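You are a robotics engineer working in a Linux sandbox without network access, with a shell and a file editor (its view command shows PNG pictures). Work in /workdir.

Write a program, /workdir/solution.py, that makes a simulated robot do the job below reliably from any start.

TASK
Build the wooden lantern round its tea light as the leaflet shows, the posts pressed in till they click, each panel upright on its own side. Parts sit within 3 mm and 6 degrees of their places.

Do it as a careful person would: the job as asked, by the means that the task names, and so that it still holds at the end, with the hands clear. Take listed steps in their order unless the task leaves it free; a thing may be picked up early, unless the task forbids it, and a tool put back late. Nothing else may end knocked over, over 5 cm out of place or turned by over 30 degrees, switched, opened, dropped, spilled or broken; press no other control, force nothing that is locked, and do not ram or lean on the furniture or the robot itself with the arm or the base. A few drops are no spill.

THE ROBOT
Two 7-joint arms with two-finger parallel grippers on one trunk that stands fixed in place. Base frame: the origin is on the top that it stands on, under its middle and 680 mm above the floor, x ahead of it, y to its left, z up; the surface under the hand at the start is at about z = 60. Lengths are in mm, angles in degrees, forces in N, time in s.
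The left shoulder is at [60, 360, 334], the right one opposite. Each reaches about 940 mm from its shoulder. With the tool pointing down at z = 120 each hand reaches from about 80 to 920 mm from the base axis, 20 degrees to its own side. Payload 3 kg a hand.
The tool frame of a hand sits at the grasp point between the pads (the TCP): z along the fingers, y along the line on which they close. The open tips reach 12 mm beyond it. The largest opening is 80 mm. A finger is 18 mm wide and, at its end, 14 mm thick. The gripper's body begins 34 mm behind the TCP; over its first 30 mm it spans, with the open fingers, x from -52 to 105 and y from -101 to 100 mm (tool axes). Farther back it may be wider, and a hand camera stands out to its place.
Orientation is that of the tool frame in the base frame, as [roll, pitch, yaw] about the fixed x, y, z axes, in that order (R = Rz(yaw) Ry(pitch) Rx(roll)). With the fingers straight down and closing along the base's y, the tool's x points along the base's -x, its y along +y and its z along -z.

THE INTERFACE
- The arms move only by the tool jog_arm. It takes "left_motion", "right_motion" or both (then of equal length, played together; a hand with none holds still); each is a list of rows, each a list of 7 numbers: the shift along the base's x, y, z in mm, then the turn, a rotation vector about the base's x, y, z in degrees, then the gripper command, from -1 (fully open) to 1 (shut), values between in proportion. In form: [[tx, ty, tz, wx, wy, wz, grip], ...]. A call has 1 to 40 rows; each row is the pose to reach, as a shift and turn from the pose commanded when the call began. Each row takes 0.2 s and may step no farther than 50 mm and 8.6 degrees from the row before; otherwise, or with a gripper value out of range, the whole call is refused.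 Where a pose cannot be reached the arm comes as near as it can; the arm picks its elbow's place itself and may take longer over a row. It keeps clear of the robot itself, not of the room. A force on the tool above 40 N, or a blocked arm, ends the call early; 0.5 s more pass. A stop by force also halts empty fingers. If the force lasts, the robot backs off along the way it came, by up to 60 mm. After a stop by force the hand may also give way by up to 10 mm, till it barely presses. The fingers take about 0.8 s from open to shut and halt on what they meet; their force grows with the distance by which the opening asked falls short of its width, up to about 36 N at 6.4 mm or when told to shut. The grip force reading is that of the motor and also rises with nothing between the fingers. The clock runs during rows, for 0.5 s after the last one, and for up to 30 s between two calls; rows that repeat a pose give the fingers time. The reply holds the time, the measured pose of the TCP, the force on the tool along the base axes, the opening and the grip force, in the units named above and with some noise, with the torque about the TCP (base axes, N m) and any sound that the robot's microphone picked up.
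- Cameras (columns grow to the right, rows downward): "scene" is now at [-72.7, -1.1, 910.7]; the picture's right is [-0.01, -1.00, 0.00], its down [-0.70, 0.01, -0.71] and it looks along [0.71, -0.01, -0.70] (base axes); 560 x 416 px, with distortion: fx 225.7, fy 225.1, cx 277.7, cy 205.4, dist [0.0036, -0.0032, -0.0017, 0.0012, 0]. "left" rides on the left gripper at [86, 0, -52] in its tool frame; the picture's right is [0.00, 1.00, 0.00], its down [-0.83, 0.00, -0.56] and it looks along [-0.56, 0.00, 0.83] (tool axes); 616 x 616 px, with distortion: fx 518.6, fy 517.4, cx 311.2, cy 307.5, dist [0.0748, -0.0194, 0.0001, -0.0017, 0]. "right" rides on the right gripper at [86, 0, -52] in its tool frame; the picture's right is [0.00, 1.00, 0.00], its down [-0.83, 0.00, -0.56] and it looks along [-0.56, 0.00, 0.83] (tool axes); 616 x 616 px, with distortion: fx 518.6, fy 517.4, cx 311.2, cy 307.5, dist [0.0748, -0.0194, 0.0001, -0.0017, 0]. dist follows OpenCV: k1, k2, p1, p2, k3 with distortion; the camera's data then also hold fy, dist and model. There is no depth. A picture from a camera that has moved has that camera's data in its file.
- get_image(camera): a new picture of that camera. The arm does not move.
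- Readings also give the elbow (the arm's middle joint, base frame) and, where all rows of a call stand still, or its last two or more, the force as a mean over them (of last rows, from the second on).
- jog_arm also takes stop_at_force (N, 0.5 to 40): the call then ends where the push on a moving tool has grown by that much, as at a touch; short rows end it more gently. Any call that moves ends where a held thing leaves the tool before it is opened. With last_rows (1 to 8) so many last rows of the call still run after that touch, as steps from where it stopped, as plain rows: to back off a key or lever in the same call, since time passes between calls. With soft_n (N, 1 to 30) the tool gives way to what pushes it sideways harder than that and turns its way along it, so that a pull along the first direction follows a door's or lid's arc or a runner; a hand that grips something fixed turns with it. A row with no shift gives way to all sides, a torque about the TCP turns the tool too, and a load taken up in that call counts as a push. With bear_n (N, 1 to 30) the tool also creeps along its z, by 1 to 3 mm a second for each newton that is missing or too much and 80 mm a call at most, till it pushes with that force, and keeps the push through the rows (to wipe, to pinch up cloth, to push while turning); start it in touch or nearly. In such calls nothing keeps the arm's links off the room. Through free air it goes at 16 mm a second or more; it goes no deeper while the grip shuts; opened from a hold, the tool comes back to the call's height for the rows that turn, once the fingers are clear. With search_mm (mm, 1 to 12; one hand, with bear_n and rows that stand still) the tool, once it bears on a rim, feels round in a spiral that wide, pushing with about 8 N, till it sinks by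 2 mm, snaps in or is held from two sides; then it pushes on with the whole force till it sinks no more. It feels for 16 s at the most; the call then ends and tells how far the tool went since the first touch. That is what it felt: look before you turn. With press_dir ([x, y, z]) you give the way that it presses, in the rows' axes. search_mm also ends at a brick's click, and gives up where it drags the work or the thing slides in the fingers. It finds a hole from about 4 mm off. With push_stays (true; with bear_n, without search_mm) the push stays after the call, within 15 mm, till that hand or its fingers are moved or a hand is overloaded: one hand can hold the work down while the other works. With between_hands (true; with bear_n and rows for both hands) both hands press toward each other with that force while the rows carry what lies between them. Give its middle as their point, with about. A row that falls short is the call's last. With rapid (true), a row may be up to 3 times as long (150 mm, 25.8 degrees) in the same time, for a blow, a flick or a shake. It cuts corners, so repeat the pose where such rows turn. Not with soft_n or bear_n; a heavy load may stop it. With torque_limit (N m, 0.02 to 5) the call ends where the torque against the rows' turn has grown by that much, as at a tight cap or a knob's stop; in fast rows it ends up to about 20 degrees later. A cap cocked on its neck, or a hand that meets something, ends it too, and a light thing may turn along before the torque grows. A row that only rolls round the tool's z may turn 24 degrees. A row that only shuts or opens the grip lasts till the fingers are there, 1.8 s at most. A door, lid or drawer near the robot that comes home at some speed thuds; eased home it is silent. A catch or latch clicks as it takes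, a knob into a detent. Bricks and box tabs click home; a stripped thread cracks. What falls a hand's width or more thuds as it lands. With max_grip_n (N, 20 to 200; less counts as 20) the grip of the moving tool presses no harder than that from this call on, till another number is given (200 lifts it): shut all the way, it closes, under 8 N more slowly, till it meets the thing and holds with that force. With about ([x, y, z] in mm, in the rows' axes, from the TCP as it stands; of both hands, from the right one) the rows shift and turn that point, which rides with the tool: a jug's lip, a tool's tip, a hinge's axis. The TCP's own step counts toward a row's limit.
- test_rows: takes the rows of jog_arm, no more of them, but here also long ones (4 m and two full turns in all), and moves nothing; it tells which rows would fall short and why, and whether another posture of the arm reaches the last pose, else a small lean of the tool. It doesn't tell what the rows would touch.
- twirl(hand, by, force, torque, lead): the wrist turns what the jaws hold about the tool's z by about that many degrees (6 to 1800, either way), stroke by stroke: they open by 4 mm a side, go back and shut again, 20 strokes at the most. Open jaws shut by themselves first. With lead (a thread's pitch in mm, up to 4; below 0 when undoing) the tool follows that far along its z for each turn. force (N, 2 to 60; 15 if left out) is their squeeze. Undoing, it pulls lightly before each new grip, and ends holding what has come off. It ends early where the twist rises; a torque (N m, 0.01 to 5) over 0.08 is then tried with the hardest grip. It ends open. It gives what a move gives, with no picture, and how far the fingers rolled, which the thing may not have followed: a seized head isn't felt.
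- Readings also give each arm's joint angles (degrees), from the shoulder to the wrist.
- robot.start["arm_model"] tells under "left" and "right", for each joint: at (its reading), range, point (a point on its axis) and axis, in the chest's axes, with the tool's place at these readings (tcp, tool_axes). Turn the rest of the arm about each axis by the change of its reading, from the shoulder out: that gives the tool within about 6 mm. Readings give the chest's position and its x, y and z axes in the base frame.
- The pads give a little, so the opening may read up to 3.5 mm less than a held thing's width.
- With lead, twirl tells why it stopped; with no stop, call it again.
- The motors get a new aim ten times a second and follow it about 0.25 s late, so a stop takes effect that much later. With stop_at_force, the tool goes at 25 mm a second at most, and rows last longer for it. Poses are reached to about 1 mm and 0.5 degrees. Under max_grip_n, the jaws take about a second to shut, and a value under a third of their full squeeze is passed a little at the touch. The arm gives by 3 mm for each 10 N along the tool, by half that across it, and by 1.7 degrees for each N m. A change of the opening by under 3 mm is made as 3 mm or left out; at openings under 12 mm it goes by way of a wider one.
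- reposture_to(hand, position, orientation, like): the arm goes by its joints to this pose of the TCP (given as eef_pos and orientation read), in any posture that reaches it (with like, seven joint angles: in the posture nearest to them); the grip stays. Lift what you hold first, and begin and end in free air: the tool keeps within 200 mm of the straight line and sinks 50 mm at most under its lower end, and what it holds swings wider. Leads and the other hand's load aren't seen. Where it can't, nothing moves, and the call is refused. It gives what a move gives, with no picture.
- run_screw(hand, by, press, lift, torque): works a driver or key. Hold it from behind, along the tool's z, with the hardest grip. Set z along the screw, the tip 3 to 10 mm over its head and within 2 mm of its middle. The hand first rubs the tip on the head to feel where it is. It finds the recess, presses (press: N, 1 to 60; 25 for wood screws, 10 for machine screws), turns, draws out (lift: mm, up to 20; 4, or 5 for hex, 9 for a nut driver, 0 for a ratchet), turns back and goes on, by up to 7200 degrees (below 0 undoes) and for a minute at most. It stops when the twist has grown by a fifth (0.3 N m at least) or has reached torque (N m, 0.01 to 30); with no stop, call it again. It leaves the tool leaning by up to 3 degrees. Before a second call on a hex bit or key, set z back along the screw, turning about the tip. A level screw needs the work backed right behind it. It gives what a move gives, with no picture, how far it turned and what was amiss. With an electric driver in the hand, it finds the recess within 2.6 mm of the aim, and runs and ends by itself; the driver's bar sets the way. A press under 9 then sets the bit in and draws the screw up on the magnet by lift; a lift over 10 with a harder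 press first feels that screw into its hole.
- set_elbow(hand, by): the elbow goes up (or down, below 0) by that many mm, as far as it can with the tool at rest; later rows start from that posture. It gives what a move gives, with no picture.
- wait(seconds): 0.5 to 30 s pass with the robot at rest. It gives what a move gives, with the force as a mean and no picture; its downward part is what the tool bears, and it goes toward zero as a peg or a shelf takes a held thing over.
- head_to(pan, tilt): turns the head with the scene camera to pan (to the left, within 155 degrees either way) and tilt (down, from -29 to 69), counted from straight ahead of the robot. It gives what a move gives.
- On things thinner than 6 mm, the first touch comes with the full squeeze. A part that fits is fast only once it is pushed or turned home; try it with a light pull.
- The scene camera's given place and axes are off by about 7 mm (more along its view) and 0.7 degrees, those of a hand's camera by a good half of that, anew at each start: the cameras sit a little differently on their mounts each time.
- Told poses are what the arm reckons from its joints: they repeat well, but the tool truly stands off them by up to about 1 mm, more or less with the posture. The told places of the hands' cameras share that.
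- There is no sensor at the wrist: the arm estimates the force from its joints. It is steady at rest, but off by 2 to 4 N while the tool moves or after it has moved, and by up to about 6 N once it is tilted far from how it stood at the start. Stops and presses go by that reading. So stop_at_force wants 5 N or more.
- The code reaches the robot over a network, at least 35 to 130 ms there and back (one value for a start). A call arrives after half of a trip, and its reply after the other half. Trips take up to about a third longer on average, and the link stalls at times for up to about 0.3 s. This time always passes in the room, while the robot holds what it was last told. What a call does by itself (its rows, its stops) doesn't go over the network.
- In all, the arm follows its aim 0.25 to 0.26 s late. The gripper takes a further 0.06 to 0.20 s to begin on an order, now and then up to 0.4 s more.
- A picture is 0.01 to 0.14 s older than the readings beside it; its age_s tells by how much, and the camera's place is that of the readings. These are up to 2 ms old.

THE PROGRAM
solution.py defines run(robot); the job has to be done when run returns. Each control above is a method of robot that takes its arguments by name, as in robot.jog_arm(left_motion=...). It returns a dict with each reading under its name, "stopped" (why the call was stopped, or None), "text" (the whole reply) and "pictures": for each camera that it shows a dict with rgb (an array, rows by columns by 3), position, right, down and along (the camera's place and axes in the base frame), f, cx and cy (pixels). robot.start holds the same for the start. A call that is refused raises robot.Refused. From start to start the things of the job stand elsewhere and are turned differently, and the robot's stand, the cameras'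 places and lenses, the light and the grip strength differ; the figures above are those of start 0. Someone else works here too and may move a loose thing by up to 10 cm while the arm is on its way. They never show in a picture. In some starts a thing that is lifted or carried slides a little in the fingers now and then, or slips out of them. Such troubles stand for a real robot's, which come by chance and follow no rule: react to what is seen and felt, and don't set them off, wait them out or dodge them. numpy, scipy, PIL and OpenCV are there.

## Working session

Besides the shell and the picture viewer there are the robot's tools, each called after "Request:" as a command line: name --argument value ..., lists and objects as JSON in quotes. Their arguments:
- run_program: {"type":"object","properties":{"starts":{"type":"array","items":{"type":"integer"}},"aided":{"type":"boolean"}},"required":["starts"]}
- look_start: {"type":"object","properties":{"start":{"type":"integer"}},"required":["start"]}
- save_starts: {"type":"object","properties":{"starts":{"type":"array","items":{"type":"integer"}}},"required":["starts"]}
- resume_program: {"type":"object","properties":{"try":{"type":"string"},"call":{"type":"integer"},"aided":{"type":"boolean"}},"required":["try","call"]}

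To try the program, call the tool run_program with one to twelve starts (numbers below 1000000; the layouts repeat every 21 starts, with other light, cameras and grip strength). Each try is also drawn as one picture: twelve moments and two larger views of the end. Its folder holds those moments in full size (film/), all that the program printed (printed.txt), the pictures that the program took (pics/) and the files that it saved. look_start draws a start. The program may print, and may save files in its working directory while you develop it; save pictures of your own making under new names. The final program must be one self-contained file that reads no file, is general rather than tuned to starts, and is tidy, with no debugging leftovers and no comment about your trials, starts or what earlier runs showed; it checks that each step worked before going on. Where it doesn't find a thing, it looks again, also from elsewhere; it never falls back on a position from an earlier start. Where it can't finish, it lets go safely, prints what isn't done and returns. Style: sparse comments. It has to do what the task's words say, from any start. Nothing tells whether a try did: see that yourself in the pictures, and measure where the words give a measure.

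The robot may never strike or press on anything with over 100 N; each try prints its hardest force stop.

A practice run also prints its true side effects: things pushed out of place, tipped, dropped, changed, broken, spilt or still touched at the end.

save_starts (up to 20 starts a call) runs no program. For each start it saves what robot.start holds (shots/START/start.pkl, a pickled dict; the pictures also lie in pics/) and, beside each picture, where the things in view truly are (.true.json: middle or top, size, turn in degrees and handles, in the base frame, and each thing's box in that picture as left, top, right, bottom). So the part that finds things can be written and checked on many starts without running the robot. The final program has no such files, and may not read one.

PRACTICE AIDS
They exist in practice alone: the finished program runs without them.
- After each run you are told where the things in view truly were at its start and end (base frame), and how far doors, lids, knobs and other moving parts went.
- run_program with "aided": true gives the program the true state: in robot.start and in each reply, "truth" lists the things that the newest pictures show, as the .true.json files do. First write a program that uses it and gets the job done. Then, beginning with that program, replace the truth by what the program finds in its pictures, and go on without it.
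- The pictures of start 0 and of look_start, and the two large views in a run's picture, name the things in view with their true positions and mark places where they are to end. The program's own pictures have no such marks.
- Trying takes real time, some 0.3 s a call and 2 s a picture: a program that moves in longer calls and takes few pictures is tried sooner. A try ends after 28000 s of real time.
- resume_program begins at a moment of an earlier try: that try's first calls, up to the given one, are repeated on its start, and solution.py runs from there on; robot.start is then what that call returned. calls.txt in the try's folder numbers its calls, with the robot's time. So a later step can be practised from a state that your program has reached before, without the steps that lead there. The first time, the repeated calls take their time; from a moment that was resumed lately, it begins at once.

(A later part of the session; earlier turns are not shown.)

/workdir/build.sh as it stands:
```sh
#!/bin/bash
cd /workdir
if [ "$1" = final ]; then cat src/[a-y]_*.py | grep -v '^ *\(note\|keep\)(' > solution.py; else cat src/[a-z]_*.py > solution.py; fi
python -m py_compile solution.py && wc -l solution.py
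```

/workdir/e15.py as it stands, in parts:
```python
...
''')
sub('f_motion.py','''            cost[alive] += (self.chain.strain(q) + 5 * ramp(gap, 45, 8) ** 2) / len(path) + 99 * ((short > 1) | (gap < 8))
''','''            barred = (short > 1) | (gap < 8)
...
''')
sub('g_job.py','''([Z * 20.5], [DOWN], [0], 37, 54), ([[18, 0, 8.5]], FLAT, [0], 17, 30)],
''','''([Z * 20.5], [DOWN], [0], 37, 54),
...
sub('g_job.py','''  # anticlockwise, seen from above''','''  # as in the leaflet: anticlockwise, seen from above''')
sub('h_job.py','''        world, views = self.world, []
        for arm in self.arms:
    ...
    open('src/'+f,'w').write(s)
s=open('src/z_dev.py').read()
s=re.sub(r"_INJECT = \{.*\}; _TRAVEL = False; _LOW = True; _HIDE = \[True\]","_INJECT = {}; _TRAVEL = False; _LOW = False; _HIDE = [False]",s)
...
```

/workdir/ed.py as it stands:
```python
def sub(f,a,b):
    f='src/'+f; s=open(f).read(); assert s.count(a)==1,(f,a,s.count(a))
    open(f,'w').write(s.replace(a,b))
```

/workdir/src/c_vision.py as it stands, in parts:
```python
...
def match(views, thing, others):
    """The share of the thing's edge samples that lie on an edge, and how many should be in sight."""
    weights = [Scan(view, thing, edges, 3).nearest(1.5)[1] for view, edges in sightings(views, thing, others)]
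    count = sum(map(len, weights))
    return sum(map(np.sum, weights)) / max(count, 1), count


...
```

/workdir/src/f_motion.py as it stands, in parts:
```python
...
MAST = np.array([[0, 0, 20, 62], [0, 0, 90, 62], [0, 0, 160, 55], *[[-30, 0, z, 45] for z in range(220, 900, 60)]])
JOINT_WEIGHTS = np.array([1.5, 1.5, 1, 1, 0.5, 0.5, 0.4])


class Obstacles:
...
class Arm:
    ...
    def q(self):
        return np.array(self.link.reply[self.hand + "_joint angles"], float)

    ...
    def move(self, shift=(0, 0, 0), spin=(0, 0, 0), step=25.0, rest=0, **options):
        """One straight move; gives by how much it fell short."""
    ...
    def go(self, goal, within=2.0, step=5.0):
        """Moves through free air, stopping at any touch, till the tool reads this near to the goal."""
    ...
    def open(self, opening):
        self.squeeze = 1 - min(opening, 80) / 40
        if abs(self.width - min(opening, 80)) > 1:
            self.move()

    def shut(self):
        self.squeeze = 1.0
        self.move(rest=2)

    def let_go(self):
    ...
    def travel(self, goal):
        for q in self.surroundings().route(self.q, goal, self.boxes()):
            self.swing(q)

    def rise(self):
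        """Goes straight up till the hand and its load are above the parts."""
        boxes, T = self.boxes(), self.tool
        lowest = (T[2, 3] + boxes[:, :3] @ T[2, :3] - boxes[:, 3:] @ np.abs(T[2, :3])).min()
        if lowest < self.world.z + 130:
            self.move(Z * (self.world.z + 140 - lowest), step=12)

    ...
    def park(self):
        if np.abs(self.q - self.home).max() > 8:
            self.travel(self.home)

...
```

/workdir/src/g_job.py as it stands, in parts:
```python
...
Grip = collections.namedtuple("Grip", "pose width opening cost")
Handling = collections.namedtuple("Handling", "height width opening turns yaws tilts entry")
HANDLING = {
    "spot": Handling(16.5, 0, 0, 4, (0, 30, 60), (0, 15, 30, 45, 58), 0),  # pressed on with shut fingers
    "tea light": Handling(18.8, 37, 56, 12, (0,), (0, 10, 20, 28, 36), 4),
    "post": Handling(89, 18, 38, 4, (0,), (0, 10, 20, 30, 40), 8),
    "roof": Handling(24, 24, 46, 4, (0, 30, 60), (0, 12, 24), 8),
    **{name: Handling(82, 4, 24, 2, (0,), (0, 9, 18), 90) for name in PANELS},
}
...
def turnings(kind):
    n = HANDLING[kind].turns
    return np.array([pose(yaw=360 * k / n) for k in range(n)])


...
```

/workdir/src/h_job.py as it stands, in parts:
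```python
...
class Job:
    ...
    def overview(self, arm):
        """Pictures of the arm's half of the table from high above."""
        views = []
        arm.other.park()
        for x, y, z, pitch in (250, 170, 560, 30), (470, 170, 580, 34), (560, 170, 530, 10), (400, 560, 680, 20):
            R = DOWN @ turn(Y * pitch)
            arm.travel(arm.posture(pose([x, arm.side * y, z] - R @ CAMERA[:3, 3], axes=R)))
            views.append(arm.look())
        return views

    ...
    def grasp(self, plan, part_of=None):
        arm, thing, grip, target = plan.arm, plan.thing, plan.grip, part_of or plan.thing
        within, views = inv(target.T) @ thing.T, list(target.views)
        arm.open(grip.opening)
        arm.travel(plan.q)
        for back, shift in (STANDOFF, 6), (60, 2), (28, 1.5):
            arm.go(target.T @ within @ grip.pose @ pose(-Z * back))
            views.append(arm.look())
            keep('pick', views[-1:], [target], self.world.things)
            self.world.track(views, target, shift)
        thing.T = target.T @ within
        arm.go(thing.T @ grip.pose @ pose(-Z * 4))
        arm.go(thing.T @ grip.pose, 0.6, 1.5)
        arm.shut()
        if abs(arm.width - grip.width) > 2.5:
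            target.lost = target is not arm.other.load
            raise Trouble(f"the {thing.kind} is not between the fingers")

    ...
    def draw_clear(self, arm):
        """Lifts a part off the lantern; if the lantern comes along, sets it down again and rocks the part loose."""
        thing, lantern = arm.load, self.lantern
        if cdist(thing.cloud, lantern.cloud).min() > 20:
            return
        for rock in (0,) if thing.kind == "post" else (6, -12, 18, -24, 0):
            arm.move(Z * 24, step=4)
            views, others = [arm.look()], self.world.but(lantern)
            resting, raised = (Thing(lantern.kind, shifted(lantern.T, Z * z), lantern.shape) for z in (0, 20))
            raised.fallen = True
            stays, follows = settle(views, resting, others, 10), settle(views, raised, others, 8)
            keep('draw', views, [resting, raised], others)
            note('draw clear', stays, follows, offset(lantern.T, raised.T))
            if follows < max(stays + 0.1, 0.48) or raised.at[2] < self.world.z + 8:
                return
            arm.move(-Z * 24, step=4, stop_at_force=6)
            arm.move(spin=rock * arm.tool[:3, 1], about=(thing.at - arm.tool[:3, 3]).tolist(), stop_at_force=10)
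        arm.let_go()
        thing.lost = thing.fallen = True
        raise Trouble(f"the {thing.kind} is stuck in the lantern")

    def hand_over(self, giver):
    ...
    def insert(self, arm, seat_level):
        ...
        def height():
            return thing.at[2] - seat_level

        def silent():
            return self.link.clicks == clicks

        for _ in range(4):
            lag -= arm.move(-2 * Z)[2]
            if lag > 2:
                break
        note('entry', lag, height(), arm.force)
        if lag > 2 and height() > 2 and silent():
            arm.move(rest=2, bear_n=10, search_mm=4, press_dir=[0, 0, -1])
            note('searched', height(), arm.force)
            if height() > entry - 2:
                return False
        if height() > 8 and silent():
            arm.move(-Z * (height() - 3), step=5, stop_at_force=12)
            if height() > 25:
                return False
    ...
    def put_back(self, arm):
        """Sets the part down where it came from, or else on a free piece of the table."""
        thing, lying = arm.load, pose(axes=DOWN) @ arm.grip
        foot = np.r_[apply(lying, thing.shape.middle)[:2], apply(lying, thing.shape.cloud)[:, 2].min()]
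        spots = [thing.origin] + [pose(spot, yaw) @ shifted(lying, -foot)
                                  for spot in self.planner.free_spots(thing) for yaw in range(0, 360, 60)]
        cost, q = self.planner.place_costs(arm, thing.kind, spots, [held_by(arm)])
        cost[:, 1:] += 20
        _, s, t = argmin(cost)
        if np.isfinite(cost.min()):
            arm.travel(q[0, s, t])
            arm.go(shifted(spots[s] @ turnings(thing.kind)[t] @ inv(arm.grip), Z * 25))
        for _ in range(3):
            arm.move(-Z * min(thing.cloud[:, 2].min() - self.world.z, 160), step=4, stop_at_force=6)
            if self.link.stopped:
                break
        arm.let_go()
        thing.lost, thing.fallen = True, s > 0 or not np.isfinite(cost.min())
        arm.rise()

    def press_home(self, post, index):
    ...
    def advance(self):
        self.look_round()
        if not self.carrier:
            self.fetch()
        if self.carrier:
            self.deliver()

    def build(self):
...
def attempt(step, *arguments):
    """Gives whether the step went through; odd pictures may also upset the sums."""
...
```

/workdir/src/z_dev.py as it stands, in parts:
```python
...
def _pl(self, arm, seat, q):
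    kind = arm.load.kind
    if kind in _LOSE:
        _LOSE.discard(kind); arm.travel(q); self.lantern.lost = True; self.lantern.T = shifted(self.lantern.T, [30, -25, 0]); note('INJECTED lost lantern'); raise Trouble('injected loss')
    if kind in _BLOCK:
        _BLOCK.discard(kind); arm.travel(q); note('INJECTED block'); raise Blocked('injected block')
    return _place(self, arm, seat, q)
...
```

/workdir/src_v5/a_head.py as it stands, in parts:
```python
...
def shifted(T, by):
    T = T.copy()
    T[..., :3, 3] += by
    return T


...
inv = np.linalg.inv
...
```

```bash
cd /workdir && cat > e16.py <<'EOF'
from ed import sub
sub('g_job.py','''"height width opening turns yaws tilts entry")''','''"height width opening turns yaws tilts entry force")''')
sub('g_job.py','''(0, 15, 30, 45, 58), 0),  #''','''(0, 15, 30, 45, 58), 0, FULL_SQUEEZE),  #''')
sub('g_job.py','''(0, 10, 20, 28, 36), 4),''','''(0, 10, 20, 28, 36), 4, 20),  # thin plastic''')
sub('g_job.py','''(0, 10, 20, 30, 40), 8),''','''(0, 10, 20, 30, 40), 8, FULL_SQUEEZE),''')
sub('g_job.py','''(0, 12, 24), 8),''','''(0, 12, 24), 8, FULL_SQUEEZE),''')
sub('g_job.py','''(0, 9, 18), 90) for''','''(0, 9, 18), 90, 30) for''')
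sub('f_motion.py','''JOINT_WEIGHTS = np.array([1.5, 1.5, 1, 1, 0.5, 0.5, 0.4])
''','''JOINT_WEIGHTS = np.array([1.5, 1.5, 1, 1, 0.5, 0.5, 0.4])
FULL_SQUEEZE = 200
''')
sub('f_motion.py','''    def shut(self):
        self.squeeze = 1.0
        self.move(rest=2)
''','''    def shut(self, force=FULL_SQUEEZE):
        self.squeeze = 1.0
        self.move(rest=2, max_grip_n=force)
''')
sub('h_job.py','''        arm.shut()
        if abs(''','''        arm.shut(HANDLING[thing.kind].force)
        if abs(''')
sub('h_job.py','''.entry
        arm.travel(q)
''','''.entry
        arm.other.park()
        arm.travel(q)
''')
sub('h_job.py','''        if np.isfinite(cost.min()):
            arm.travel(q[0, s, t])
            arm.go(shifted(spots[s] @ turnings(thing.kind)[t] @ inv(arm.grip), Z * 25))
        for _ in range(3):
''','''        if np.isfinite(cost.min()):
            arm.other.park()
            arm.travel(q[0, s, t])
            arm.go(shifted(spots[s] @ turnings(thing.kind)[t] @ inv(arm.grip), Z * 25))
        self.set_down(arm)
        thing.fallen = s > 0 or not np.isfinite(cost.min())

    def set_down(self, arm):
        thing = arm.load
        for _ in range(3):
''')
sub('h_job.py','''        thing.lost, thing.fallen = True, s > 0 or not np.isfinite(cost.min())
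        arm.rise()
''','''        thing.lost = thing.fallen = True
        arm.rise()
''')
sub('h_job.py','''        if self.carrier:
            attempt(self.put_back, self.carrier)
''','''        for step in self.put_back, self.set_down:
            if self.carrier:
                attempt(step, self.carrier)
''')
sub('z_dev.py','''_LOSE.discard(kind); arm.travel(q);''','''_LOSE.discard(kind); arm.other.park(); arm.travel(q);''')
EOF
python e16.py && ./build.sh
```

```text
2273 solution.py
```

Request:
run_program --starts '[51,47,13,59]' --aided true

```text
start 51: the program ran to its end; ended at 1193 s after 784 calls; force stops 0; side effects: none; picture: runs/026_start51/film.png
truly, at the start (base frame, mm): lantern base middle [235.0, -38.0, 6.0], turned 94.0 degrees; battery tea light middle [390.0, -72.0, 18.0], turned 71.0 degrees; fir panel middle [435.0, -213.0, 49.0], turned -90.0 degrees; house panel middle [435.0, -317.0, 49.0], turned -90.0 degrees; star panel middle [406.0, 246.0, 49.0], turned -91.0 degrees; heart panel middle [404.0, 142.0, 49.0], turned -91.0 degrees; lantern roof middle [195.0, -225.0, 17.0], turned 81.0 degrees; corner post middle [230.0, 184.0, 58.0], turned -54.0 degrees; corner post middle [278.0, 220.0, 58.0], turned -54.0 degrees; corner post middle [265.0, 136.0, 58.0], turned -54.0 degrees; corner post middle [314.0, 172.0, 58.0], turned -54.0 degrees; leaflet middle [606.0, -181.0, 133.0], turned -89.0 degrees; panel holder middle [435.0, -265.0, 11.0], turned -90.0 degrees; panel holder middle [405.0, 194.0, 11.0], turned -91.0 degrees; letter t type middle [355.0, 360.0, 12.0], turned -97.0 degrees; brass heart middle [367.0, 420.0, 12.0], turned -86.0 degrees
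truly, at the end (base frame, mm): lantern base middle [426.0, 20.0, 6.0], turned 93.0 degrees; fir panel middle [384.0, 19.0, 57.0], turned -87.0 degrees; lantern roof middle [427.0, 20.0, 119.0], turned 93.0 degrees; corner post middle [382.0, 60.0, 57.0], turned -87.0 degrees; corner post middle [466.0, 65.0, 57.0], turned -87.0 degrees; corner post middle [470.0, -19.0, 57.0], turned 3.0 degrees; corner post middle [386.0, -24.0, 57.0], turned 3.0 degrees; leaflet middle [544.0, 600.0, 133.0], turned -90.0 degrees
Setback: injected block.
Setback: the house slipped out of the fingers.
Setback: the house slipped out of the fingers.
Setback: injected loss.
Setback: injected loss.
The lantern is built.

start 47: the program ran to its end; ended at 929 s after 649 calls; force stops 0; side effects: none; picture: runs/026_start47/film.png
truly, at the start (base frame, mm): lantern base middle [308.0, -84.0, 6.0], turned 84.0 degrees; battery tea light middle [437.0, -86.0, 18.0], turned 117.0 degrees; fir panel middle [438.0, -237.0, 49.0], turned -102.0 degrees; house panel middle [416.0, -339.0, 49.0], turned -102.0 degrees; star panel middle [450.0, 139.0, 49.0], turned -91.0 degrees; heart panel middle [449.0, 35.0, 49.0], turned -91.0 degrees; lantern roof middle [162.0, -208.0, 17.0], turned 91.0 degrees; corner post middle [261.0, 93.0, 58.0], turned -70.0 degrees; corner post middle [318.0, 113.0, 58.0], turned -70.0 degrees; corner post middle [282.0, 36.0, 58.0], turned -70.0 degrees; corner post middle [339.0, 57.0, 58.0], turned -70.0 degrees; leaflet middle [604.0, -79.0, 133.0], turned -88.0 degrees; panel holder middle [427.0, -288.0, 11.0], turned -102.0 degrees; panel holder middle [450.0, 87.0, 11.0], turned -91.0 degrees; letter t type middle [355.0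, 360.0, 12.0], turned -97.0 degrees; brass heart middle [367.0, 420.0, 12.0], turned -86.0 degrees
truly, at the end (base frame, mm): lantern base middle [309.0, -86.0, 6.0], turned 84.0 degrees; fir panel middle [350.0, -91.0, 57.0], turned -96.0 degrees; heart panel middle [266.0, -81.0, 57.0], turned -96.0 degrees; lantern roof middle [309.0, -86.0, 119.0], turned -6.0 degrees; corner post middle [355.0, -49.0, 57.0], turned -96.0 degrees; corner post middle [346.0, -132.0, 57.0], turned -96.0 degrees; corner post middle [262.0, -123.0, 57.0], turned -96.0 degrees; corner post middle [271.0, -40.0, 57.0], turned -96.0 degrees; leaflet middle [544.0, 600.0, 133.0], turned -90.0 degrees
Setback: the tea light slipped out of the fingers.
Setback: injected block.
Setback: the house is not where it was.
Setback: the house is not where it was.
Setback: injected loss.
Setback: injected loss.
The lantern is built.

start 13: the program ran to its end; ended at 934 s after 649 calls; force stops 1, the hardest at 40 N; side effects: none; picture: runs/026_start13/film.png
truly, at the start (base frame, mm): lantern base middle [171.0, -4.0, 6.0], turned -178.0 degrees; battery tea light middle [293.0, -83.0, 18.0], turned 10.0 degrees; fir panel middle [441.0, -253.0, 49.0], turned -92.0 degrees; house panel middle [438.0, -357.0, 49.0], turned -92.0 degrees; star panel middle [411.0, 118.0, 49.0], turned -117.0 degrees; heart panel middle [363.0, 26.0, 49.0], turned -117.0 degrees; lantern roof middle [215.0, -214.0, 17.0], turned 123.0 degrees; corner post middle [198.0, 214.0, 58.0], turned -95.0 degrees; corner post middle [258.0, 209.0, 58.0], turned -95.0 degrees; corner post middle [193.0, 154.0, 58.0], turned -95.0 degrees; corner post middle [253.0, 149.0, 58.0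], turned -95.0 degrees; leaflet middle [590.0, -9.0, 133.0], turned -91.0 degrees; panel holder middle [440.0, -305.0, 11.0], turned -92.0 degrees; panel holder middle [387.0, 72.0, 11.0], turned -117.0 degrees; letter t type middle [355.0, 360.0, 12.0], turned -97.0 degrees; brass heart middle [367.0, 420.0, 12.0], turned -86.0 degrees
truly, at the end (base frame, mm): lantern base middle [242.0, 22.0, 6.0], turned -175.0 degrees; house panel middle [284.0, 25.0, 57.0], turned 95.0 degrees; star panel middle [201.0, 18.0, 57.0], turned -85.0 degrees; lantern roof middle [243.0, 21.0, 119.0], turned 95.0 degrees; corner post middle [281.0, 67.0, 57.0], turned -85.0 degrees; corner post middle [197.0, 60.0, 57.0], turned -85.0 degrees; corner post middle [288.0, -16.0, 57.0], turned -85.0 degrees; corner post middle [204.0, -24.0, 57.0], turned 5.0 degrees; leaflet middle [544.0, 600.0, 133.0], turned -90.0 degrees
Setback: injected block.
Setback: the post did not go into its seat.
Setback: injected block.
Setback: injected loss.
Setback: injected loss.
The lantern is built.

start 59: the program ran to its end; ended at 969 s after 657 calls; force stops 0; side effects: none; picture: runs/026_start59/film.png
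truly, at the start (base frame, mm): lantern base middle [856.0, 55.0, 66.0], turned 142.0 degrees; battery tea light middle [644.0, 31.0, 78.0], turned 56.0 degrees; fir panel middle [631.0, 144.0, 109.0], turned 86.0 degrees; house panel middle [638.0, 248.0, 109.0], turned 86.0 degrees; star panel middle [632.0, -233.0, 109.0], turned 91.0 degrees; heart panel middle [630.0, -129.0, 109.0], turned 91.0 degrees; lantern roof middle [835.0, 289.0, 77.0], turned -99.0 degrees; corner post middle [787.0, -173.0, 118.0], turned 106.0 degrees; corner post middle [730.0, -191.0, 118.0], turned 106.0 degrees; corner post middle [770.0, -116.0, 118.0], turned 106.0 degrees; corner post middle [713.0, -133.0, 118.0], turned 106.0 degrees; leaflet middle [506.0, -650.0, 193.0], turned 90.0 degrees; leaflet middle [469.0, 12.0, 193.0], turned 93.0 degrees; foiled travel journal middle [485.0, -940.0, 67.0], turned 94.0 degrees; panel holder middle [634.0, 196.0, 71.0], turned 86.0 degrees; letter a type middle [683.0, -590.0, 72.0], turned 99.0 degrees
truly, at the end (base frame, mm): lantern base middle [658.0, -3.0, 66.0], turned 158.0 degrees; house panel middle [620.0, 12.0, 117.0], turned 68.0 degrees; heart panel middle [643.0, -42.0, 117.0], turned 158.0 degrees; lantern roof middle [658.0, -4.0, 179.0], turned 158.0 degrees; corner post middle [681.0, -58.0, 117.0], turned 158.0 degrees; corner post middle [713.0, 20.0, 117.0], turned 158.0 degrees; corner post middle [635.0, 52.0, 117.0], turned 68.0 degrees; corner post middle [604.0, -26.0, 117.0], turned -112.0 degrees; leaflet middle [506.0, -650.0, 193.0], turned 90.0 degrees
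Setback: injected block.
Setback: the post slipped out of the fingers.
Setback: injected block.
Setback: injected loss.
Setback: injected loss.
The lantern is built.
```

```bash
cd /workdir && for s in 51 47 13 59; do echo "== $s"; grep -h -E 'jog . \[0\. 0\. 0\. 0\. 0\. 0\. 1\.\]' runs/026_start$s/log.txt | sed -E 's/.* w ([0-9.]+) ([0-9.]+).*/\1@\2/' | tr '\n' ' '; echo; done
echo; grep -v "^   kept\|TEXT\|review\|TRUE \(panel\|leaf\|fir\|house\|star\|heart\|batt\|brass\|lantern roof\)" runs/026_start13/log.txt | grep -B22 -A6 "did not go into" | cut -c1-190
```

```text
== 51
36.50@16.70 36.50@16.70 18.00@44.40 18.00@44.80 18.00@44.70 18.00@45.40 4.00@26.60 4.00@27.00 4.00@26.90 0.00@0.10 0.00@0.10 4.00@27.00 71.80@26.30 72.80@26.80 4.00@28.70 4.00@26.90 4.00@26.60 24.00@44.60 
== 47
36.60@18.30 36.60@18.40 18.10@28.80 18.10@28.90 18.10@29.30 18.10@28.40 18.10@28.70 4.10@28.70 4.10@29.10 4.10@28.90 4.10@29.00 4.10@28.80 24.10@29.20 24.10@29.20 
== 13
36.80@16.60 36.80@17.00 36.80@17.10 18.00@44.40 18.20@44.60 18.00@45.80 18.00@45.10 18.00@44.20 18.00@45.40 4.00@27.10 4.00@27.00 4.00@27.00 4.00@27.20 4.00@26.60 24.00@45.30 
== 59
0.00@34.00 0.00@34.30 36.50@21.30 36.50@20.50 36.50@20.70 17.90@43.90 17.90@44.40 17.90@44.20 17.90@43.80 17.90@43.90 4.00@26.40 4.00@26.30 4.00@26.20 4.00@26.00 4.00@26.30 4.00@26.50 24.00@43.70 

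push 5.44 [-2.1 -7.3 31. ]
  #229 t363.4 jog r [-0. -0. -3.  0.  0.  0.  1.] -> [194.3  63.2  98.3] F [ 0.5 -1.2  1.8] w 18.00 45.10  stopped in row 2 (right hand): the force on the tool passed its limit at 40 N (the 
    KEYS {'stopped in row 2 (right hand)': 'the force on the tool passed its limit at 40 N (the readings are from after the stop); the commanded pose is now the measured one', 'stops so far'
      TRUE corner post 194 63 63 -85 1
push 5.64 [ 0.5 -1.2  1.8]
seated False 5.64 [ 0.5 -1.2  1.8] False
  #230 t365.2 jog r [ 0.  0. 24.  0.  0.  0.  1.] -> [194.5  62.8 121.8] F [ 1.  -1.7 -0.6] w 18.00 45.30  
      TRUE corner post 194 62 87 -85 1
      TRUE corner post 194 63 87 -85 1
draw clear 0.80 0.47 [ 4.64  0.12 12.56  0.4  -6.98 -0.89]
  #233 t368.8 jog r [  0.     0.   104.89   0.     0.     0.     1.  ] -> [194.8  63.  226.9] F [ 1.6 -0.1 -1.4] w 18.00 44.70  
      TRUE corner post 195 63 192 -85 0
  #234 t370.9 rep r [258.13 208.8  219.32] -> [258.5 208.9 219. ] F [ 0.3  0.5 -1. ] w 18.00 45.10 1.80 
      TRUE corner post 259 208 184 -95 1
  #235 t375.7 jog r [  -0.38   -0.1  -100.68    0.17    0.09   -0.11    1.  ] -> [257.7 208.5 119. ] F [ 2.2  1.7 -0.5] w 18.00 44.60  
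      TRUE corner post 258 208 84 -95 0
  #236 t378.2 jog r [ -0.    -0.   -32.23   0.     0.     0.     1.  ] -> [257.8 208.6  93.3] F [2.5 0.1 0.2] w 18.00 44.80  stopped in row 9 (right hand): the force on the tool changed by a
    KEYS {'stopped in row 9 (right hand)': "the force on the tool changed by as much as was asked; the commanded pose now lies on the row's line, as far along as the tool got"}
      TRUE corner post 258 208 58 -95 1
  #237 t379.1 jog r [0.   0.   0.   0.   0.   0.   0.18] -> [257.8 208.6  93.2] F [ 2.4  0.  -0.3] w 33.00 0.10  
      TRUE corner post 258 208 58 -95 0
  #238 t380.7 jog r [ 0.    0.   56.36  0.    0.    0.    0.18] -> [257.8 208.5 149.4] F [ 1.9  0.7 -0.2] w 33.00 0.00  
!!! TROUBLE the post did not go into its seat 
  #239 t382.3 rep r [303.35 208.6  306.01] -> [303.3 208.5 306.4] F [ 0.1  0.8 -2.1] w 33.00 0.00 2.60 
  #242 t386.2 rep r [278.81  48.78 261.  ] -> [279.1  48.7 260.8] F [2.  0.8 0. ] w 33.00 0.00 0.80 
  #245 t390.5 rep r [292.84 188.32 306.77] -> [292.7 188.1 306.5] F [ 1.2 -0.1  0.4] w 33.00 0.20 1.50 
  #248 t395.6 rep r [350.99 234.95 289.9 ] -> [351.1 234.5 289.7] F [ 0.   0.7 -0.2] w 33.00 0.00 0.40 
  #249 t399.5 rep r [406.67 270.24 261.  ] -> [406.9 270.3 260.5] F [ 0.5 -0.2  1.8] w 33.00 0.00 4.20 
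   find post 0.83 [257.53 208.65  57.17] [-0.  0.  1.] -4.11
```

```bash
cd /workdir && grep -v "^   kept\|TEXT\|review\|TRUE \(panel\|leaf\|fir\|corner\|star\|heart\|batt\|brass\|lantern\)" runs/026_start47/log.txt | grep -B14 -A3 "house is not where" | cut -c1-170 | head -60; echo ======; grep -v "^   kept\|TEXT\|review\|TRUE \(panel\|leaf\|fir\|corner\|star\|heart\|batt\|brass\|lantern\)" runs/026_start51/log.txt | grep -B5 "house slipped" | cut -c1-190
```

```text
  #383 t554.1 rep r [ 477.49 -191.49  261.96] -> [ 477.4 -190.7  261.8] F [ 1.1  1.9 -0.3] w 32.90 0.10 4.00 
  #386 t558.9 rep r [ 419.46 -192.89  260.08] -> [ 419.6 -192.8  260.5] F [ 1.9 -0.5 -1.1] w 32.90 0.20 1.30 
  #387 t562.3 rep r [ 354.21 -191.49  261.96] -> [ 354.7 -192.   261.7] F [ 2.8  0.2 -2.2] w 32.90 0.00 0.20 
   find house 0.53 [ 419.43 -339.45   48.32] [0.   0.01 1.  ] 77.66
=== plan house 2.02 left 1 [ 59.73  45.38   1.46  72.75   6.46  55.1  -45.04] [ 0.  0. 82.] [-0.16  0.   -0.99] 4 
  #390 t568.0 rep r [ 412.   -607.    479.98] -> [ 411.8 -607.5  480.6] F [0.4 1.7 0.5] w 32.90 0.10 0.30 
  #391 t569.8 jog l [0.  0.  0.  0.  0.  0.  0.4] -> [411.8 607.3 480.7] F [ 0.4  1.1 -1.4] w 24.10 0.10  
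  #392 t571.9 rep l [669.34 210.24 405.07] -> [669.3 209.5 405.3] F [1.6 2.  0.9] w 24.10 0.10 0.90 
  #393 t574.7 rep l [ 423.67 -321.87  234.36] -> [ 424.5 -321.   234.2] F [ 1.8  1.3 -2. ] w 24.10 0.00 1.80 
  #394 t576.3 rep l [ 423.67 -321.87  194.36] -> [ 423.9 -321.5  194.6] F [ 0.2 -0.1 -1.7] w 24.10 0.10 2.00 
track house 0.51 152 [3.99 4.77 0.02 0.01 0.05 0.97] [ 423.25 -334.91    3.84] 78.63
  #397 t580.2 jog l [  1.86  -3.48 -49.56  -0.02   0.11   0.85   0.4 ] -> [ 425.9 -325.4  144.8] F [0.6 1.2 0.4] w 24.10 0.10  
track house 0.38 152 [ 0.19  0.53  0.36  0.    0.11 -0.51] [ 423.44 -334.38    4.2 ] 78.12
   find house 0.61 [ 414.61 -373.84   47.26] [ 0.01 -0.    1.  ] 77.47
!!! TROUBLE the house is not where it was 
  #400 t583.8 rep l [ 425.39 -325.54  244.6 ] -> [ 424.9 -325.5  244.1] F [1.2 0.6 0.9] w 24.10 0.00 0.70 
  #401 t586.6 rep l [670.63 208.27 410.12] -> [670.1 207.6 410.2] F [-0.7  1.9 -1.8] w 24.10 0.20 0.70 
  #402 t589.4 rep l [412.   607.   479.98] -> [413.1 606.4 479.5] F [-0.7  0.1 -0.5] w 24.10 0.00 0.30 
--
  #409 t599.3 rep r [ 476.25 -224.88  261.96] -> [ 476.4 -224.5  262.2] F [2.5 1.3 0.7] w 32.90 0.00 1.60 
  #412 t604.0 rep r [ 418.57 -227.01  260.63] -> [ 418.3 -226.9  260.5] F [1.1 0.2 0.1] w 32.90 0.20 0.60 
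  #413 t607.4 rep r [ 352.97 -224.88  261.96] -> [ 353.6 -225.   261.7] F [ 1.7  0.2 -1.3] w 32.90 0.10 1.90 
   find house 0.51 [ 422.33 -341.06   47.98] [ 0.01 -0.    1.  ] 77.73
=== plan house 2.70 left 1 [ 59.52  46.66   1.49  70.42   6.48  56.61 -45.03] [ 0.  0. 82.] [-0.16  0.   -0.99] 4 
  #416 t612.8 rep r [ 412.   -607.    479.98] -> [ 411.8 -607.4  480.1] F [ 1.1  2.3 -0.6] w 32.90 0.10 0.40 
  #417 t615.7 rep l [672.06 209.22 406.02] -> [672.2 210.1 406.5] F [ 2.4 -0.9 -0.2] w 24.10 0.10 0.30 
  #418 t618.5 rep l [ 427.45 -324.3   234.09] -> [ 428.1 -323.6  233.9] F [ 0.9 -0.5  1. ] w 24.10 0.00 2.20 
  #419 t620.1 rep l [ 427.45 -324.3   194.09] -> [ 427.4 -324.3  194.4] F [ 2.6  1.9 -1.4] w 24.10 0.00 2.40 
track house 0.49 152 [-1.01  0.06 -0.13  0.05  0.12  0.3 ] [ 420.88 -340.99    3.35] 78.03
  #422 t624.4 jog l [ -2.97  -7.66 -49.91  -0.04   0.21   0.31   0.4 ] -> [ 424.5 -332.5  144.4] F [ 1.8  0.3 -2. ] w 24.10 0.00  
track house 0.50 152 [-0.46 -0.04 -0.02  0.1   0.49 -0.45] [ 420.42 -341.03    3.33] 77.58
  #425 t627.8 jog l [ -0.77  -4.58 -31.44   0.     0.41  -0.4    0.4 ] -> [ 423.5 -336.9  112.6] F [0.3 0.9 0.8] w 24.10 0.10  
track house 0.20 152 [-0.45  0.12  0.03  0.07  0.36  0.09] [ 419.97 -340.91    3.36] 77.66
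!!! TROUBLE the house is not where it was 
  #428 t630.5 jog l [ 0.   0.  39.5  0.   0.   0.   0.4] -> [ 423.1 -336.5  152.4] F [ 2.1 -0.1 -0.5] w 24.10 0.00  
  #429 t631.9 rep l [ 422.81 -336.75  251.94] -> [ 422.9 -336.8  252.1] F [ 0.7 -0.6 -1.8] w 24.10 0.00 0.60 
  #430 t634.1 rep l [675.75 202.   417.38] -> [675.9 203.  417.4] F [ 0.4 -0.2  0.9] w 24.10 0.00 0.90 
======
  #344 t468.2 jog l [ 0.28 -0.11  0.82  0.26  0.08  0.33  0.4 ] -> [ 435.  -316.5   87. ] F [ 0.6 -1.2 -1.8] w 24.00 0.10  
  #345 t470.7 jog l [0. 0. 0. 0. 0. 0. 1.] -> [ 435.3 -317.1   87.1] F [ 0.6 -1.2 -1.6] w 4.00 27.00  
  #346 t472.1 jog l [ 0.  0. 50.  0.  0.  0.  1.] -> [ 435.4 -316.7  138.2] F [ 0.2 -1.7 -1. ] w 0.00 34.50  stopped in row 5 (left hand): the held thing left the tool; the commanded pose is
    KEYS {'stopped in row 5 (left hand)': 'the held thing left the tool; the commanded pose is now the measured one'}
      TRUE house panel 435 -316 49 -90 0
!!! TROUBLE the house slipped out of the fingers 
--
      TRUE house panel 238 -79 182 -176 0
INJECTED block
  #395 t558.5 rep l [ 435.59 -317.07  212.4 ] -> [ 284.2 -156.4  235.1] F [ 0.8 -0.5 -0.9] w 0.00 35.00 62.60 stopped (left hand): the held thing left the tool; the commanded pose is now the
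    KEYS {'stopped (left hand)': 'the held thing left the tool; the commanded pose is now the measured one'}
      TRUE house panel 223 -136 31 -67 62
!!! TROUBLE the house slipped out of the fingers 
```

```bash
cd /workdir && grep -v "^   kept\|TEXT\|review\|TRUE \(panel\|leaf\|fir\|house\|star\|heart\|batt\|brass\|lantern roof\)" runs/026_start13/log.txt | grep -B42 "^  #229 " | cut -c1-170; grep "TRUE house" runs/026_start47/log.txt | sed -n '1,400p' | awk '{print $4,$5,$6,$7,$8}' | uniq | grep "^41[0-9] -3\|^42[0-9] -3" | head
```

```text
  #207 t339.0 jog r [ 0.  0. 50.  0.  0.  0.  1.] -> [257.8 208.9 143.7] F [ 3.   1.6 -2.3] w 18.00 45.20  
      TRUE corner post 258 209 108 -96 0
  #208 t340.9 jog r [ 0.    0.   82.94  0.    0.    0.    1.  ] -> [257.7 208.5 226.1] F [2.4 0.9 0.6] w 18.00 45.30  
      TRUE corner post 258 208 191 -95 0
  #209 t342.7 rep r [194.22  60.46 218.7 ] -> [194.2  60.3 219. ] F [1.6 1.  0.3] w 18.00 45.20 1.30 
      TRUE corner post 194 60 184 -85 0
      TRUE corner post 194 61 184 -85 0
track lantern 0.81 254 [-0.18  0.39 -0.17  0.05 -0.07  0.06] [239.91  23.19  -0.19] 5.41
load [-0.35 -0.16  0.03  0.09 -0.09 -0.02] (0.86, 78) or [-0.43 -0.16  0.03  0.1  -0.14 -0.02] (0.86, 78)
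  #212 t348.8 jog r [  -0.18    0.32 -102.46   -0.01    0.04    0.29    1.  ] -> [194.1  60.5 116.3] F [ 1.3 -0.2  1.9] w 18.00 44.30  
      TRUE corner post 194 61 81 -84 0
track lantern 0.84 135 [-0.16  0.1   0.26  0.01 -0.04  0.04] [239.75  23.29   0.06] 5.45
load [-0.07 -0.02  0.05  0.03 -0.01 -0.01] (0.82, 78) or [-0.12 -0.02  0.11  0.03  0.01 -0.01] (0.82, 78)
  #215 t351.2 jog r [ -0.19   0.2  -12.68  -0.03  -0.02  -0.18   1.  ] -> [194.2  60.4 103.4] F [ 0.9 -0.3  0.3] w 18.00 45.20  
      TRUE corner post 194 60 68 -84 0
  #216 t352.0 jog r [-0.29  0.4   0.42  0.07 -0.01 -0.18  1.  ] -> [193.2  61.6 104.3] F [ 0.9 -0.1 -0.4] w 18.00 45.20  
      TRUE corner post 194 62 69 -84 0
  #217 t352.9 jog r [ 0.71 -0.8  -0.48 -0.03 -0.02 -0.18  1.  ] -> [194.2  60.2 102.9] F [ 0.7 -0.2 -0.6] w 18.00 44.70  
      TRUE corner post 194 60 68 -85 0
track lantern 0.82 115 [ 0.02 -0.02 -0.16 -0.   -0.06  0.04] [239.77  23.27  -0.1 ] 5.50
load [-0.05  0.03  0.04 -0.02  0.01  0.01] (0.82, 78) or [-0.08  0.03  0.11 -0.02  0.06  0.01] (0.82, 78)
  #220 t354.9 jog r [-0.32  0.36  0.56 -0.02 -0.06  0.38  1.  ] -> [194.2  60.5 104.3] F [ 0.9 -0.9 -1.2] w 18.00 44.60  
      TRUE corner post 195 60 69 -84 0
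  #221 t355.8 jog r [-0.32  0.26 -0.64 -0.01 -0.06 -0.12  1.  ] -> [194.1  61.1 103.2] F [ 1.1 -0.9 -1.7] w 18.00 45.50  
      TRUE corner post 194 61 68 -84 0
  #222 t356.6 jog r [-0.22 -0.34  0.46 -0.01 -0.06 -0.12  1.  ] -> [194.2  61.1 104.4] F [ 1.2 -0.5 -1.9] w 18.00 44.80  
      TRUE corner post 194 61 69 -85 0
before [ -0.23  -0.37 -11.74  -0.02  -0.06   0.38]
  #223 t357.3 jog r [-0. -0. -2.  0.  0.  0.  1.] -> [194.   60.9 101.7] F [ 0.3 -1.  -1. ] w 18.00 45.10  
      TRUE corner post 194 61 66 -85 0
  #224 t358.1 jog r [-0. -0. -2.  0.  0.  0.  1.] -> [194.   60.7  99.8] F [ 0.5 -1.1 -0.1] w 18.00 45.00  
      TRUE corner post 194 61 65 -85 0
  #225 t358.9 jog r [-0. -0. -2.  0.  0.  0.  1.] -> [193.9  61.2  98.4] F [ 0.1 -1.2  1.9] w 18.00 45.50  
      TRUE corner post 194 61 63 -85 0
  #226 t359.7 jog r [-0. -0. -2.  0.  0.  0.  1.] -> [193.9  61.4  98.4] F [-0.1 -1.9  5.9] w 18.00 44.90  
entry 2.00 5.74 [-0.1 -1.9  5.9]
  #227 t361.3 jog r [-0.   -0.   -7.24  0.    0.    0.    1.  ] -> [194.3  61.8  98.4] F [-1.7 -5.6 23. ] w 18.00 44.90  
      TRUE corner post 194 62 63 -85 0
  #228 t362.2 jog r [-0. -0. -3.  0.  0.  0.  1.] -> [194.3  62.9  98.1] F [-2.1 -7.3 31. ] w 18.00 45.00  
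      TRUE corner post 194 62 63 -85 1
      TRUE corner post 202 -22 57 5 0
push 5.44 [-2.1 -7.3 31. ]
  #229 t363.4 jog r [-0. -0. -3.  0.  0.  0.  1.] -> [194.3  63.2  98.3] F [ 0.5 -1.2  1.8] w 18.00 45.10  stopped in row 2 (right hand): the force on the tool passed its
416 -339 49 -102 0
417 -339 49 -102 0
416 -339 99 -102 0
417 -339 196 -102 0
416 -339 174 -102 0
416 -339 73 -102 0
416 -339 49 -102 0
420 -340 49 -102 5
422 -340 49 -103 2
421 -340 98 -103 2
```

```bash
cd /workdir && python - <<'EOF'
import glob,re,collections
import numpy as np
D=collections.defaultdict(list)
for f in sorted(glob.glob('runs/0[12]*/log.txt')):
    if int(f.split('/')[1][:3])<17: continue
    kind=None; cur=None
    for l in open(f):
        m=re.match(r'=== plan (tea light|\w+) ',l)
        if m: kind=m.group(1); kind=kind if kind in('tea light','post','roof') else 'panel'
        if l.startswith('entry'): p=l.split(); cur=[float(p[1]),float(p[2]),False]
        if l.startswith('searched') and cur: cur[2]=True
        if l.startswith('seated') and cur: D[kind].append((*cur,l.split()[1],f.split('/')[1])); cur=None
for k,v in D.items():
    lag=np.array([x[0] for x in v]); print(k,len(v),np.percentile(lag,[5,25,50,75,90,95]).round(2))
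    print('  ',[(x[0],x[1],'S'*x[2],x[3][0]) for x in sorted(v) if x[0]>1.3 or x[3]=='False'])
EOF
```

```text
tea light 52 [-0.3   0.1   0.55  1.12  1.79  2.84]
   [(1.4, -0.11, '', '-'), (1.5, -0.19, '', '-'), (1.5, 0.09, '', '-'), (1.7, 0.38, '', '0'), (1.8, 0.35, '', '-'), (1.9, 0.67, '', '0'), (2.8, 1.51, '', '1'), (2.9, 1.8, '', 'T'), (2.9, 2.4, 'S', '-'), (3.8, 6.79, 'S', 'F')]
post 218 [-0.82 -0.3   0.2   2.5   3.43  3.8 ]
   [(-0.9, 1.93, '', 'F'), (0.0, 2.71, '', 'F'), (1.1, 4.02, '', 'F'), (1.5, 4.33, '', '-'), (1.7, 5.31, '', '-'), (1.7, 5.38, '', '-'), (1.7, 5.42, '', '-'), (1.9, 5.81, '', '-'), (2.0, 5.74, '', 'F'), (2.1, 5.53, 'S', '-'), (2.1, 6.86, 'S', '0'), (2.2, 5.19, 'S', '3'), (2.2, 5.95, 'S', '-'), (2.2, 5.96, 'S', '-'), (2.3, 5.4, 'S', '-'), (2.3, 5.5, 'S', '-'), (2.4, 5.52, 'S', '-'), (2.4, 5.77, 'S', '-'), (2.4, 6.25, 'S', '-'), (2.5, 5.57, 'S', '-'), (2.5, 5.63, 'S', '-'), (2.5, 5.67, 'S', '-'), (2.5, 5.71, 'S', 'T'), (2.5, 5.93, 'S', 'T'), (2.6, 5.57, 'S', '-'), (2.6, 5.63, 'S', '-'), (2.6, 5.69, 'S', '-'), (2.6, 5.83, 'S', 'T'), (2.6, 6.08, 'S', '-'), (2.7, 5.32, 'S', '-'), (2.7, 5.54, 'S', '-'), (2.7, 5.87, 'S', 'T'), (2.7, 6.64, 'S', 'T'), (2.8, 5.17, 'S', 'T'), (2.8, 5.81, 'S', 'T'), (2.8, 5.98, 'S', '-'), (2.8, 6.08, 'S', 'T'), (2.8, 6.49, 'S', 'T'), (2.9, 5.56, 'S', '-'), (2.9, 5.94, 'S', '-'), (2.9, 5.94, 'S', 'T'), (2.9, 5.99, 'S', 'T'), (2.9, 6.25, 'S', 'T'), (3.0, 5.8, 'S', 'T'), (3.0, 6.16, 'S', 'T'), (3.0, 6.56, 'S', '-'), (3.0, 6.66, 'S', 'T'), (3.1, 6.34, 'S', '-'), (3.1, 6.43, 'S', '0'), (3.2, 5.89, 'S', '-'), (3.3, 5.66, 'S', '-'), (3.3, 6.16, 'S', '-'), (3.3, 6.17, 'S', '-'), (3.4, 6.48, 'S', '-'), (3.4, 6.5, 'S', '0'), (3.4, 6.76, 'S', '-'), (3.5, 5.71, 'S', '-'), (3.5, 5.83, 'S', '-'), (3.5, 6.8, 'S', 'T'), (3.6, 5.99, 'S',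 'T'), (3.6, 10.88, 'S', 'F'), (3.7, 8.96, 'S', 'F'), (3.7, 10.6, 'S', 'F'), (3.7, 12.33, 'S', '3'), (3.8, 1.37, '', 'T'), (3.8, 2.28, 'S', '1'), (3.8, 6.16, 'S', '-'), (3.8, 6.97, 'S', '-'), (3.8, 8.89, 'S', 'F'), (3.8, 10.54, 'S', 'F'), (3.8, 10.83, 'S', 'F'), (3.8, 10.95, 'S', 'F'), (3.8, 11.21, 'S', 'F'), (3.9, -0.41, '', 'T'), (3.9, -0.34, '', 'T'), (3.9, 0.09, '', 'T'), (3.9, 10.98, 'S', 'F'), (4.0, 11.56, 'S', '4')]
panel 183 [-0.79 -0.3   0.1   0.5   1.68  2.4 ]
   [(-0.6, 84.37, '', 'F'), (0.7, 85.55, '', 'F'), (1.6, 86.74, '', '-'), (1.7, 86.59, '', '0'), (1.8, 87.22, '', 'T'), (1.9, 86.31, '', '-'), (2.1, 86.9, 'S', 'T'), (2.1, 88.99, 'S', '0'), (2.1, 89.07, 'S', 'T'), (2.2, 89.54, 'S', '0'), (2.3, 89.24, 'S', '0'), (2.4, 87.03, 'S', '0'), (2.4, 89.23, 'S', '0'), (2.4, 89.42, 'S', '0'), (2.5, 89.21, 'S', 'T'), (2.6, 89.1, 'S', 'T'), (2.6, 89.18, 'S', '-'), (2.7, 89.01, 'S', 'T'), (2.8, 89.39, 'S', '0'), (2.9, 88.43, 'S', 'F'), (3.0, 89.64, 'S', '0'), (3.5, 88.4, 'S', '0')]
roof 57 [-0.6  -0.2   0.3   2.3   2.84  3.52]
   [(1.7, 5.17, '', '3'), (2.1, 6.11, 'S', '-'), (2.1, 7.02, 'S', '0'), (2.3, 9.56, 'S', '5'), (2.4, 5.39, 'S', 'T'), (2.4, 6.67, 'S', 'T'), (2.4, 7.3, 'S', '4'), (2.4, 7.39, 'S', '4'), (2.4, 9.39, 'S', '5'), (2.5, 7.17, 'S', '3'), (2.8, 5.19, 'S', '-'), (2.8, 7.81, 'S', '4'), (2.9, 5.86, 'S', '3'), (3.5, 6.35, 'S', '2'), (3.5, 6.61, 'S', 'T'), (3.6, 7.15, 'S', 'F'), (3.8, 6.71, 'S', '3'), (3.9, 7.97, 'S', '4')]
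```

```bash
cd /workdir && for f in runs/02[0-6]_*/log.txt; do tac $f | awk -v f=$f '/^seated/{s=$0} /^searched/{e=$0} /^entry/{print f, $2,$3,"|",e,"|",s; exit}' ; done | grep searched | sed 's/runs.//; s/.log.txt//' | cut -c1-150; python - <<'EOF'
from ed import sub
sub('h_job.py','''        if lag > 2 and height() > 2 and silent():''','''        if lag > 1.4 and height() > 2 and silent():''')
EOF
```

```text
020_start113 2.10 6.11 | searched -0.51 [-0.4  0.3  1.4] | seated -0.51 [-0.9  1.1  4. ] 0
021_start119 2.10 7.02 | searched 0.44 [ 0.8 -1.6  0.8] | seated 0.44 [0.  0.1 5.3] 0
022_start28 2.70 10.00 | searched 10.30 [-3.  -1.5  8.6] | 
022_start38 3.80 92.80 | searched 89.80 [-2.5 -2.8  8.2] | 
022_start41 3.00 89.64 | searched 7.23 [-0.1  1.3  0.4] | seated 0.73 [-1.7 -0.4  4.8] 0
024_start42 2.40 6.67 | searched 0.25 [-0.5 -0.1  0. ] | seated True 0.25 [-1.4  0.5  3.4] False
025_start59 2.40 5.39 | searched -0.21 [-2.8  0.4  7.2] | seated True -0.21 [-3.1  0.3  9. ] False
026_start47 3.50 6.61 | searched 0.21 [ 0.   0.4 -0.4] | seated True 0.21 [-0.4  1.1  2. ] False
```

```bash
cd /workdir && sed -i "s/^_LOSE = .*/_LOSE = set(); _BLOCK = set()/" src/z_dev.py && grep -n "^_INJECT\|^_LOSE" src/z_dev.py && ./build.sh && cp -r src src_v6 && cat st.py
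```

```text
68:_INJECT = {}; _TRAVEL = False; _LOW = False; _HIDE = [False]
81:_LOSE = set(); _BLOCK = set()
2273 solution.py
import sys,glob,re,os
for d in sorted(glob.glob(f'/workdir/runs/{sys.argv[1]}_start*'),key=lambda d:int(d.split('start')[-1])):
    if not os.path.exists(d+'/log.txt'): print(d,'no log'); continue
    L=open(d+'/log.txt').read().split('\n'); out=[]; call=0; z=''
    for l in L:
        m=re.match(r'  #(\d+)',l)
        if m:
            call=m.group(1); m=re.search(r' (jog|rep) . .*-> \[(.*?)\]',l)
            if m: z=m.group(1)[0]+'z'+m.group(2).split()[2].split('.')[0]
        if l.startswith('=== plan'): w=l[9:].replace('tea light','tea').split(); out.append(f'{w[0][:2]}{w[2][0].upper()}{float(w[1]):.0f}'+'r'*('RESCUE' in l))
        elif l.startswith('=== '): out.append(l.split()[1].upper())
        elif l.startswith('searched'): out.append('s')
        elif l.startswith('INJ'): out.append('INJ')
        elif l.startswith('top press'): out.append('TOP')
        elif l.startswith('!!!'):
            t=l[12:].replace('the ','')
            t=f'SLIP {z}' if 'slipped' in t else t[:48]
            if not (out and out[-1].endswith(t+']')): out.append(f'[#{call} {t}]')
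        elif 'REFUSED' in l: out.append(f'REF#{call}')
        elif 'Error' in l: out.append(l[:100])
        elif l.startswith('cpu'): out.append(l.split('.')[0])
    p=open(d+'/printed.txt').read().strip().split('\n')
    print(d.split('/')[-1][4:],' '.join(out),'|',p[-1][:28])
```

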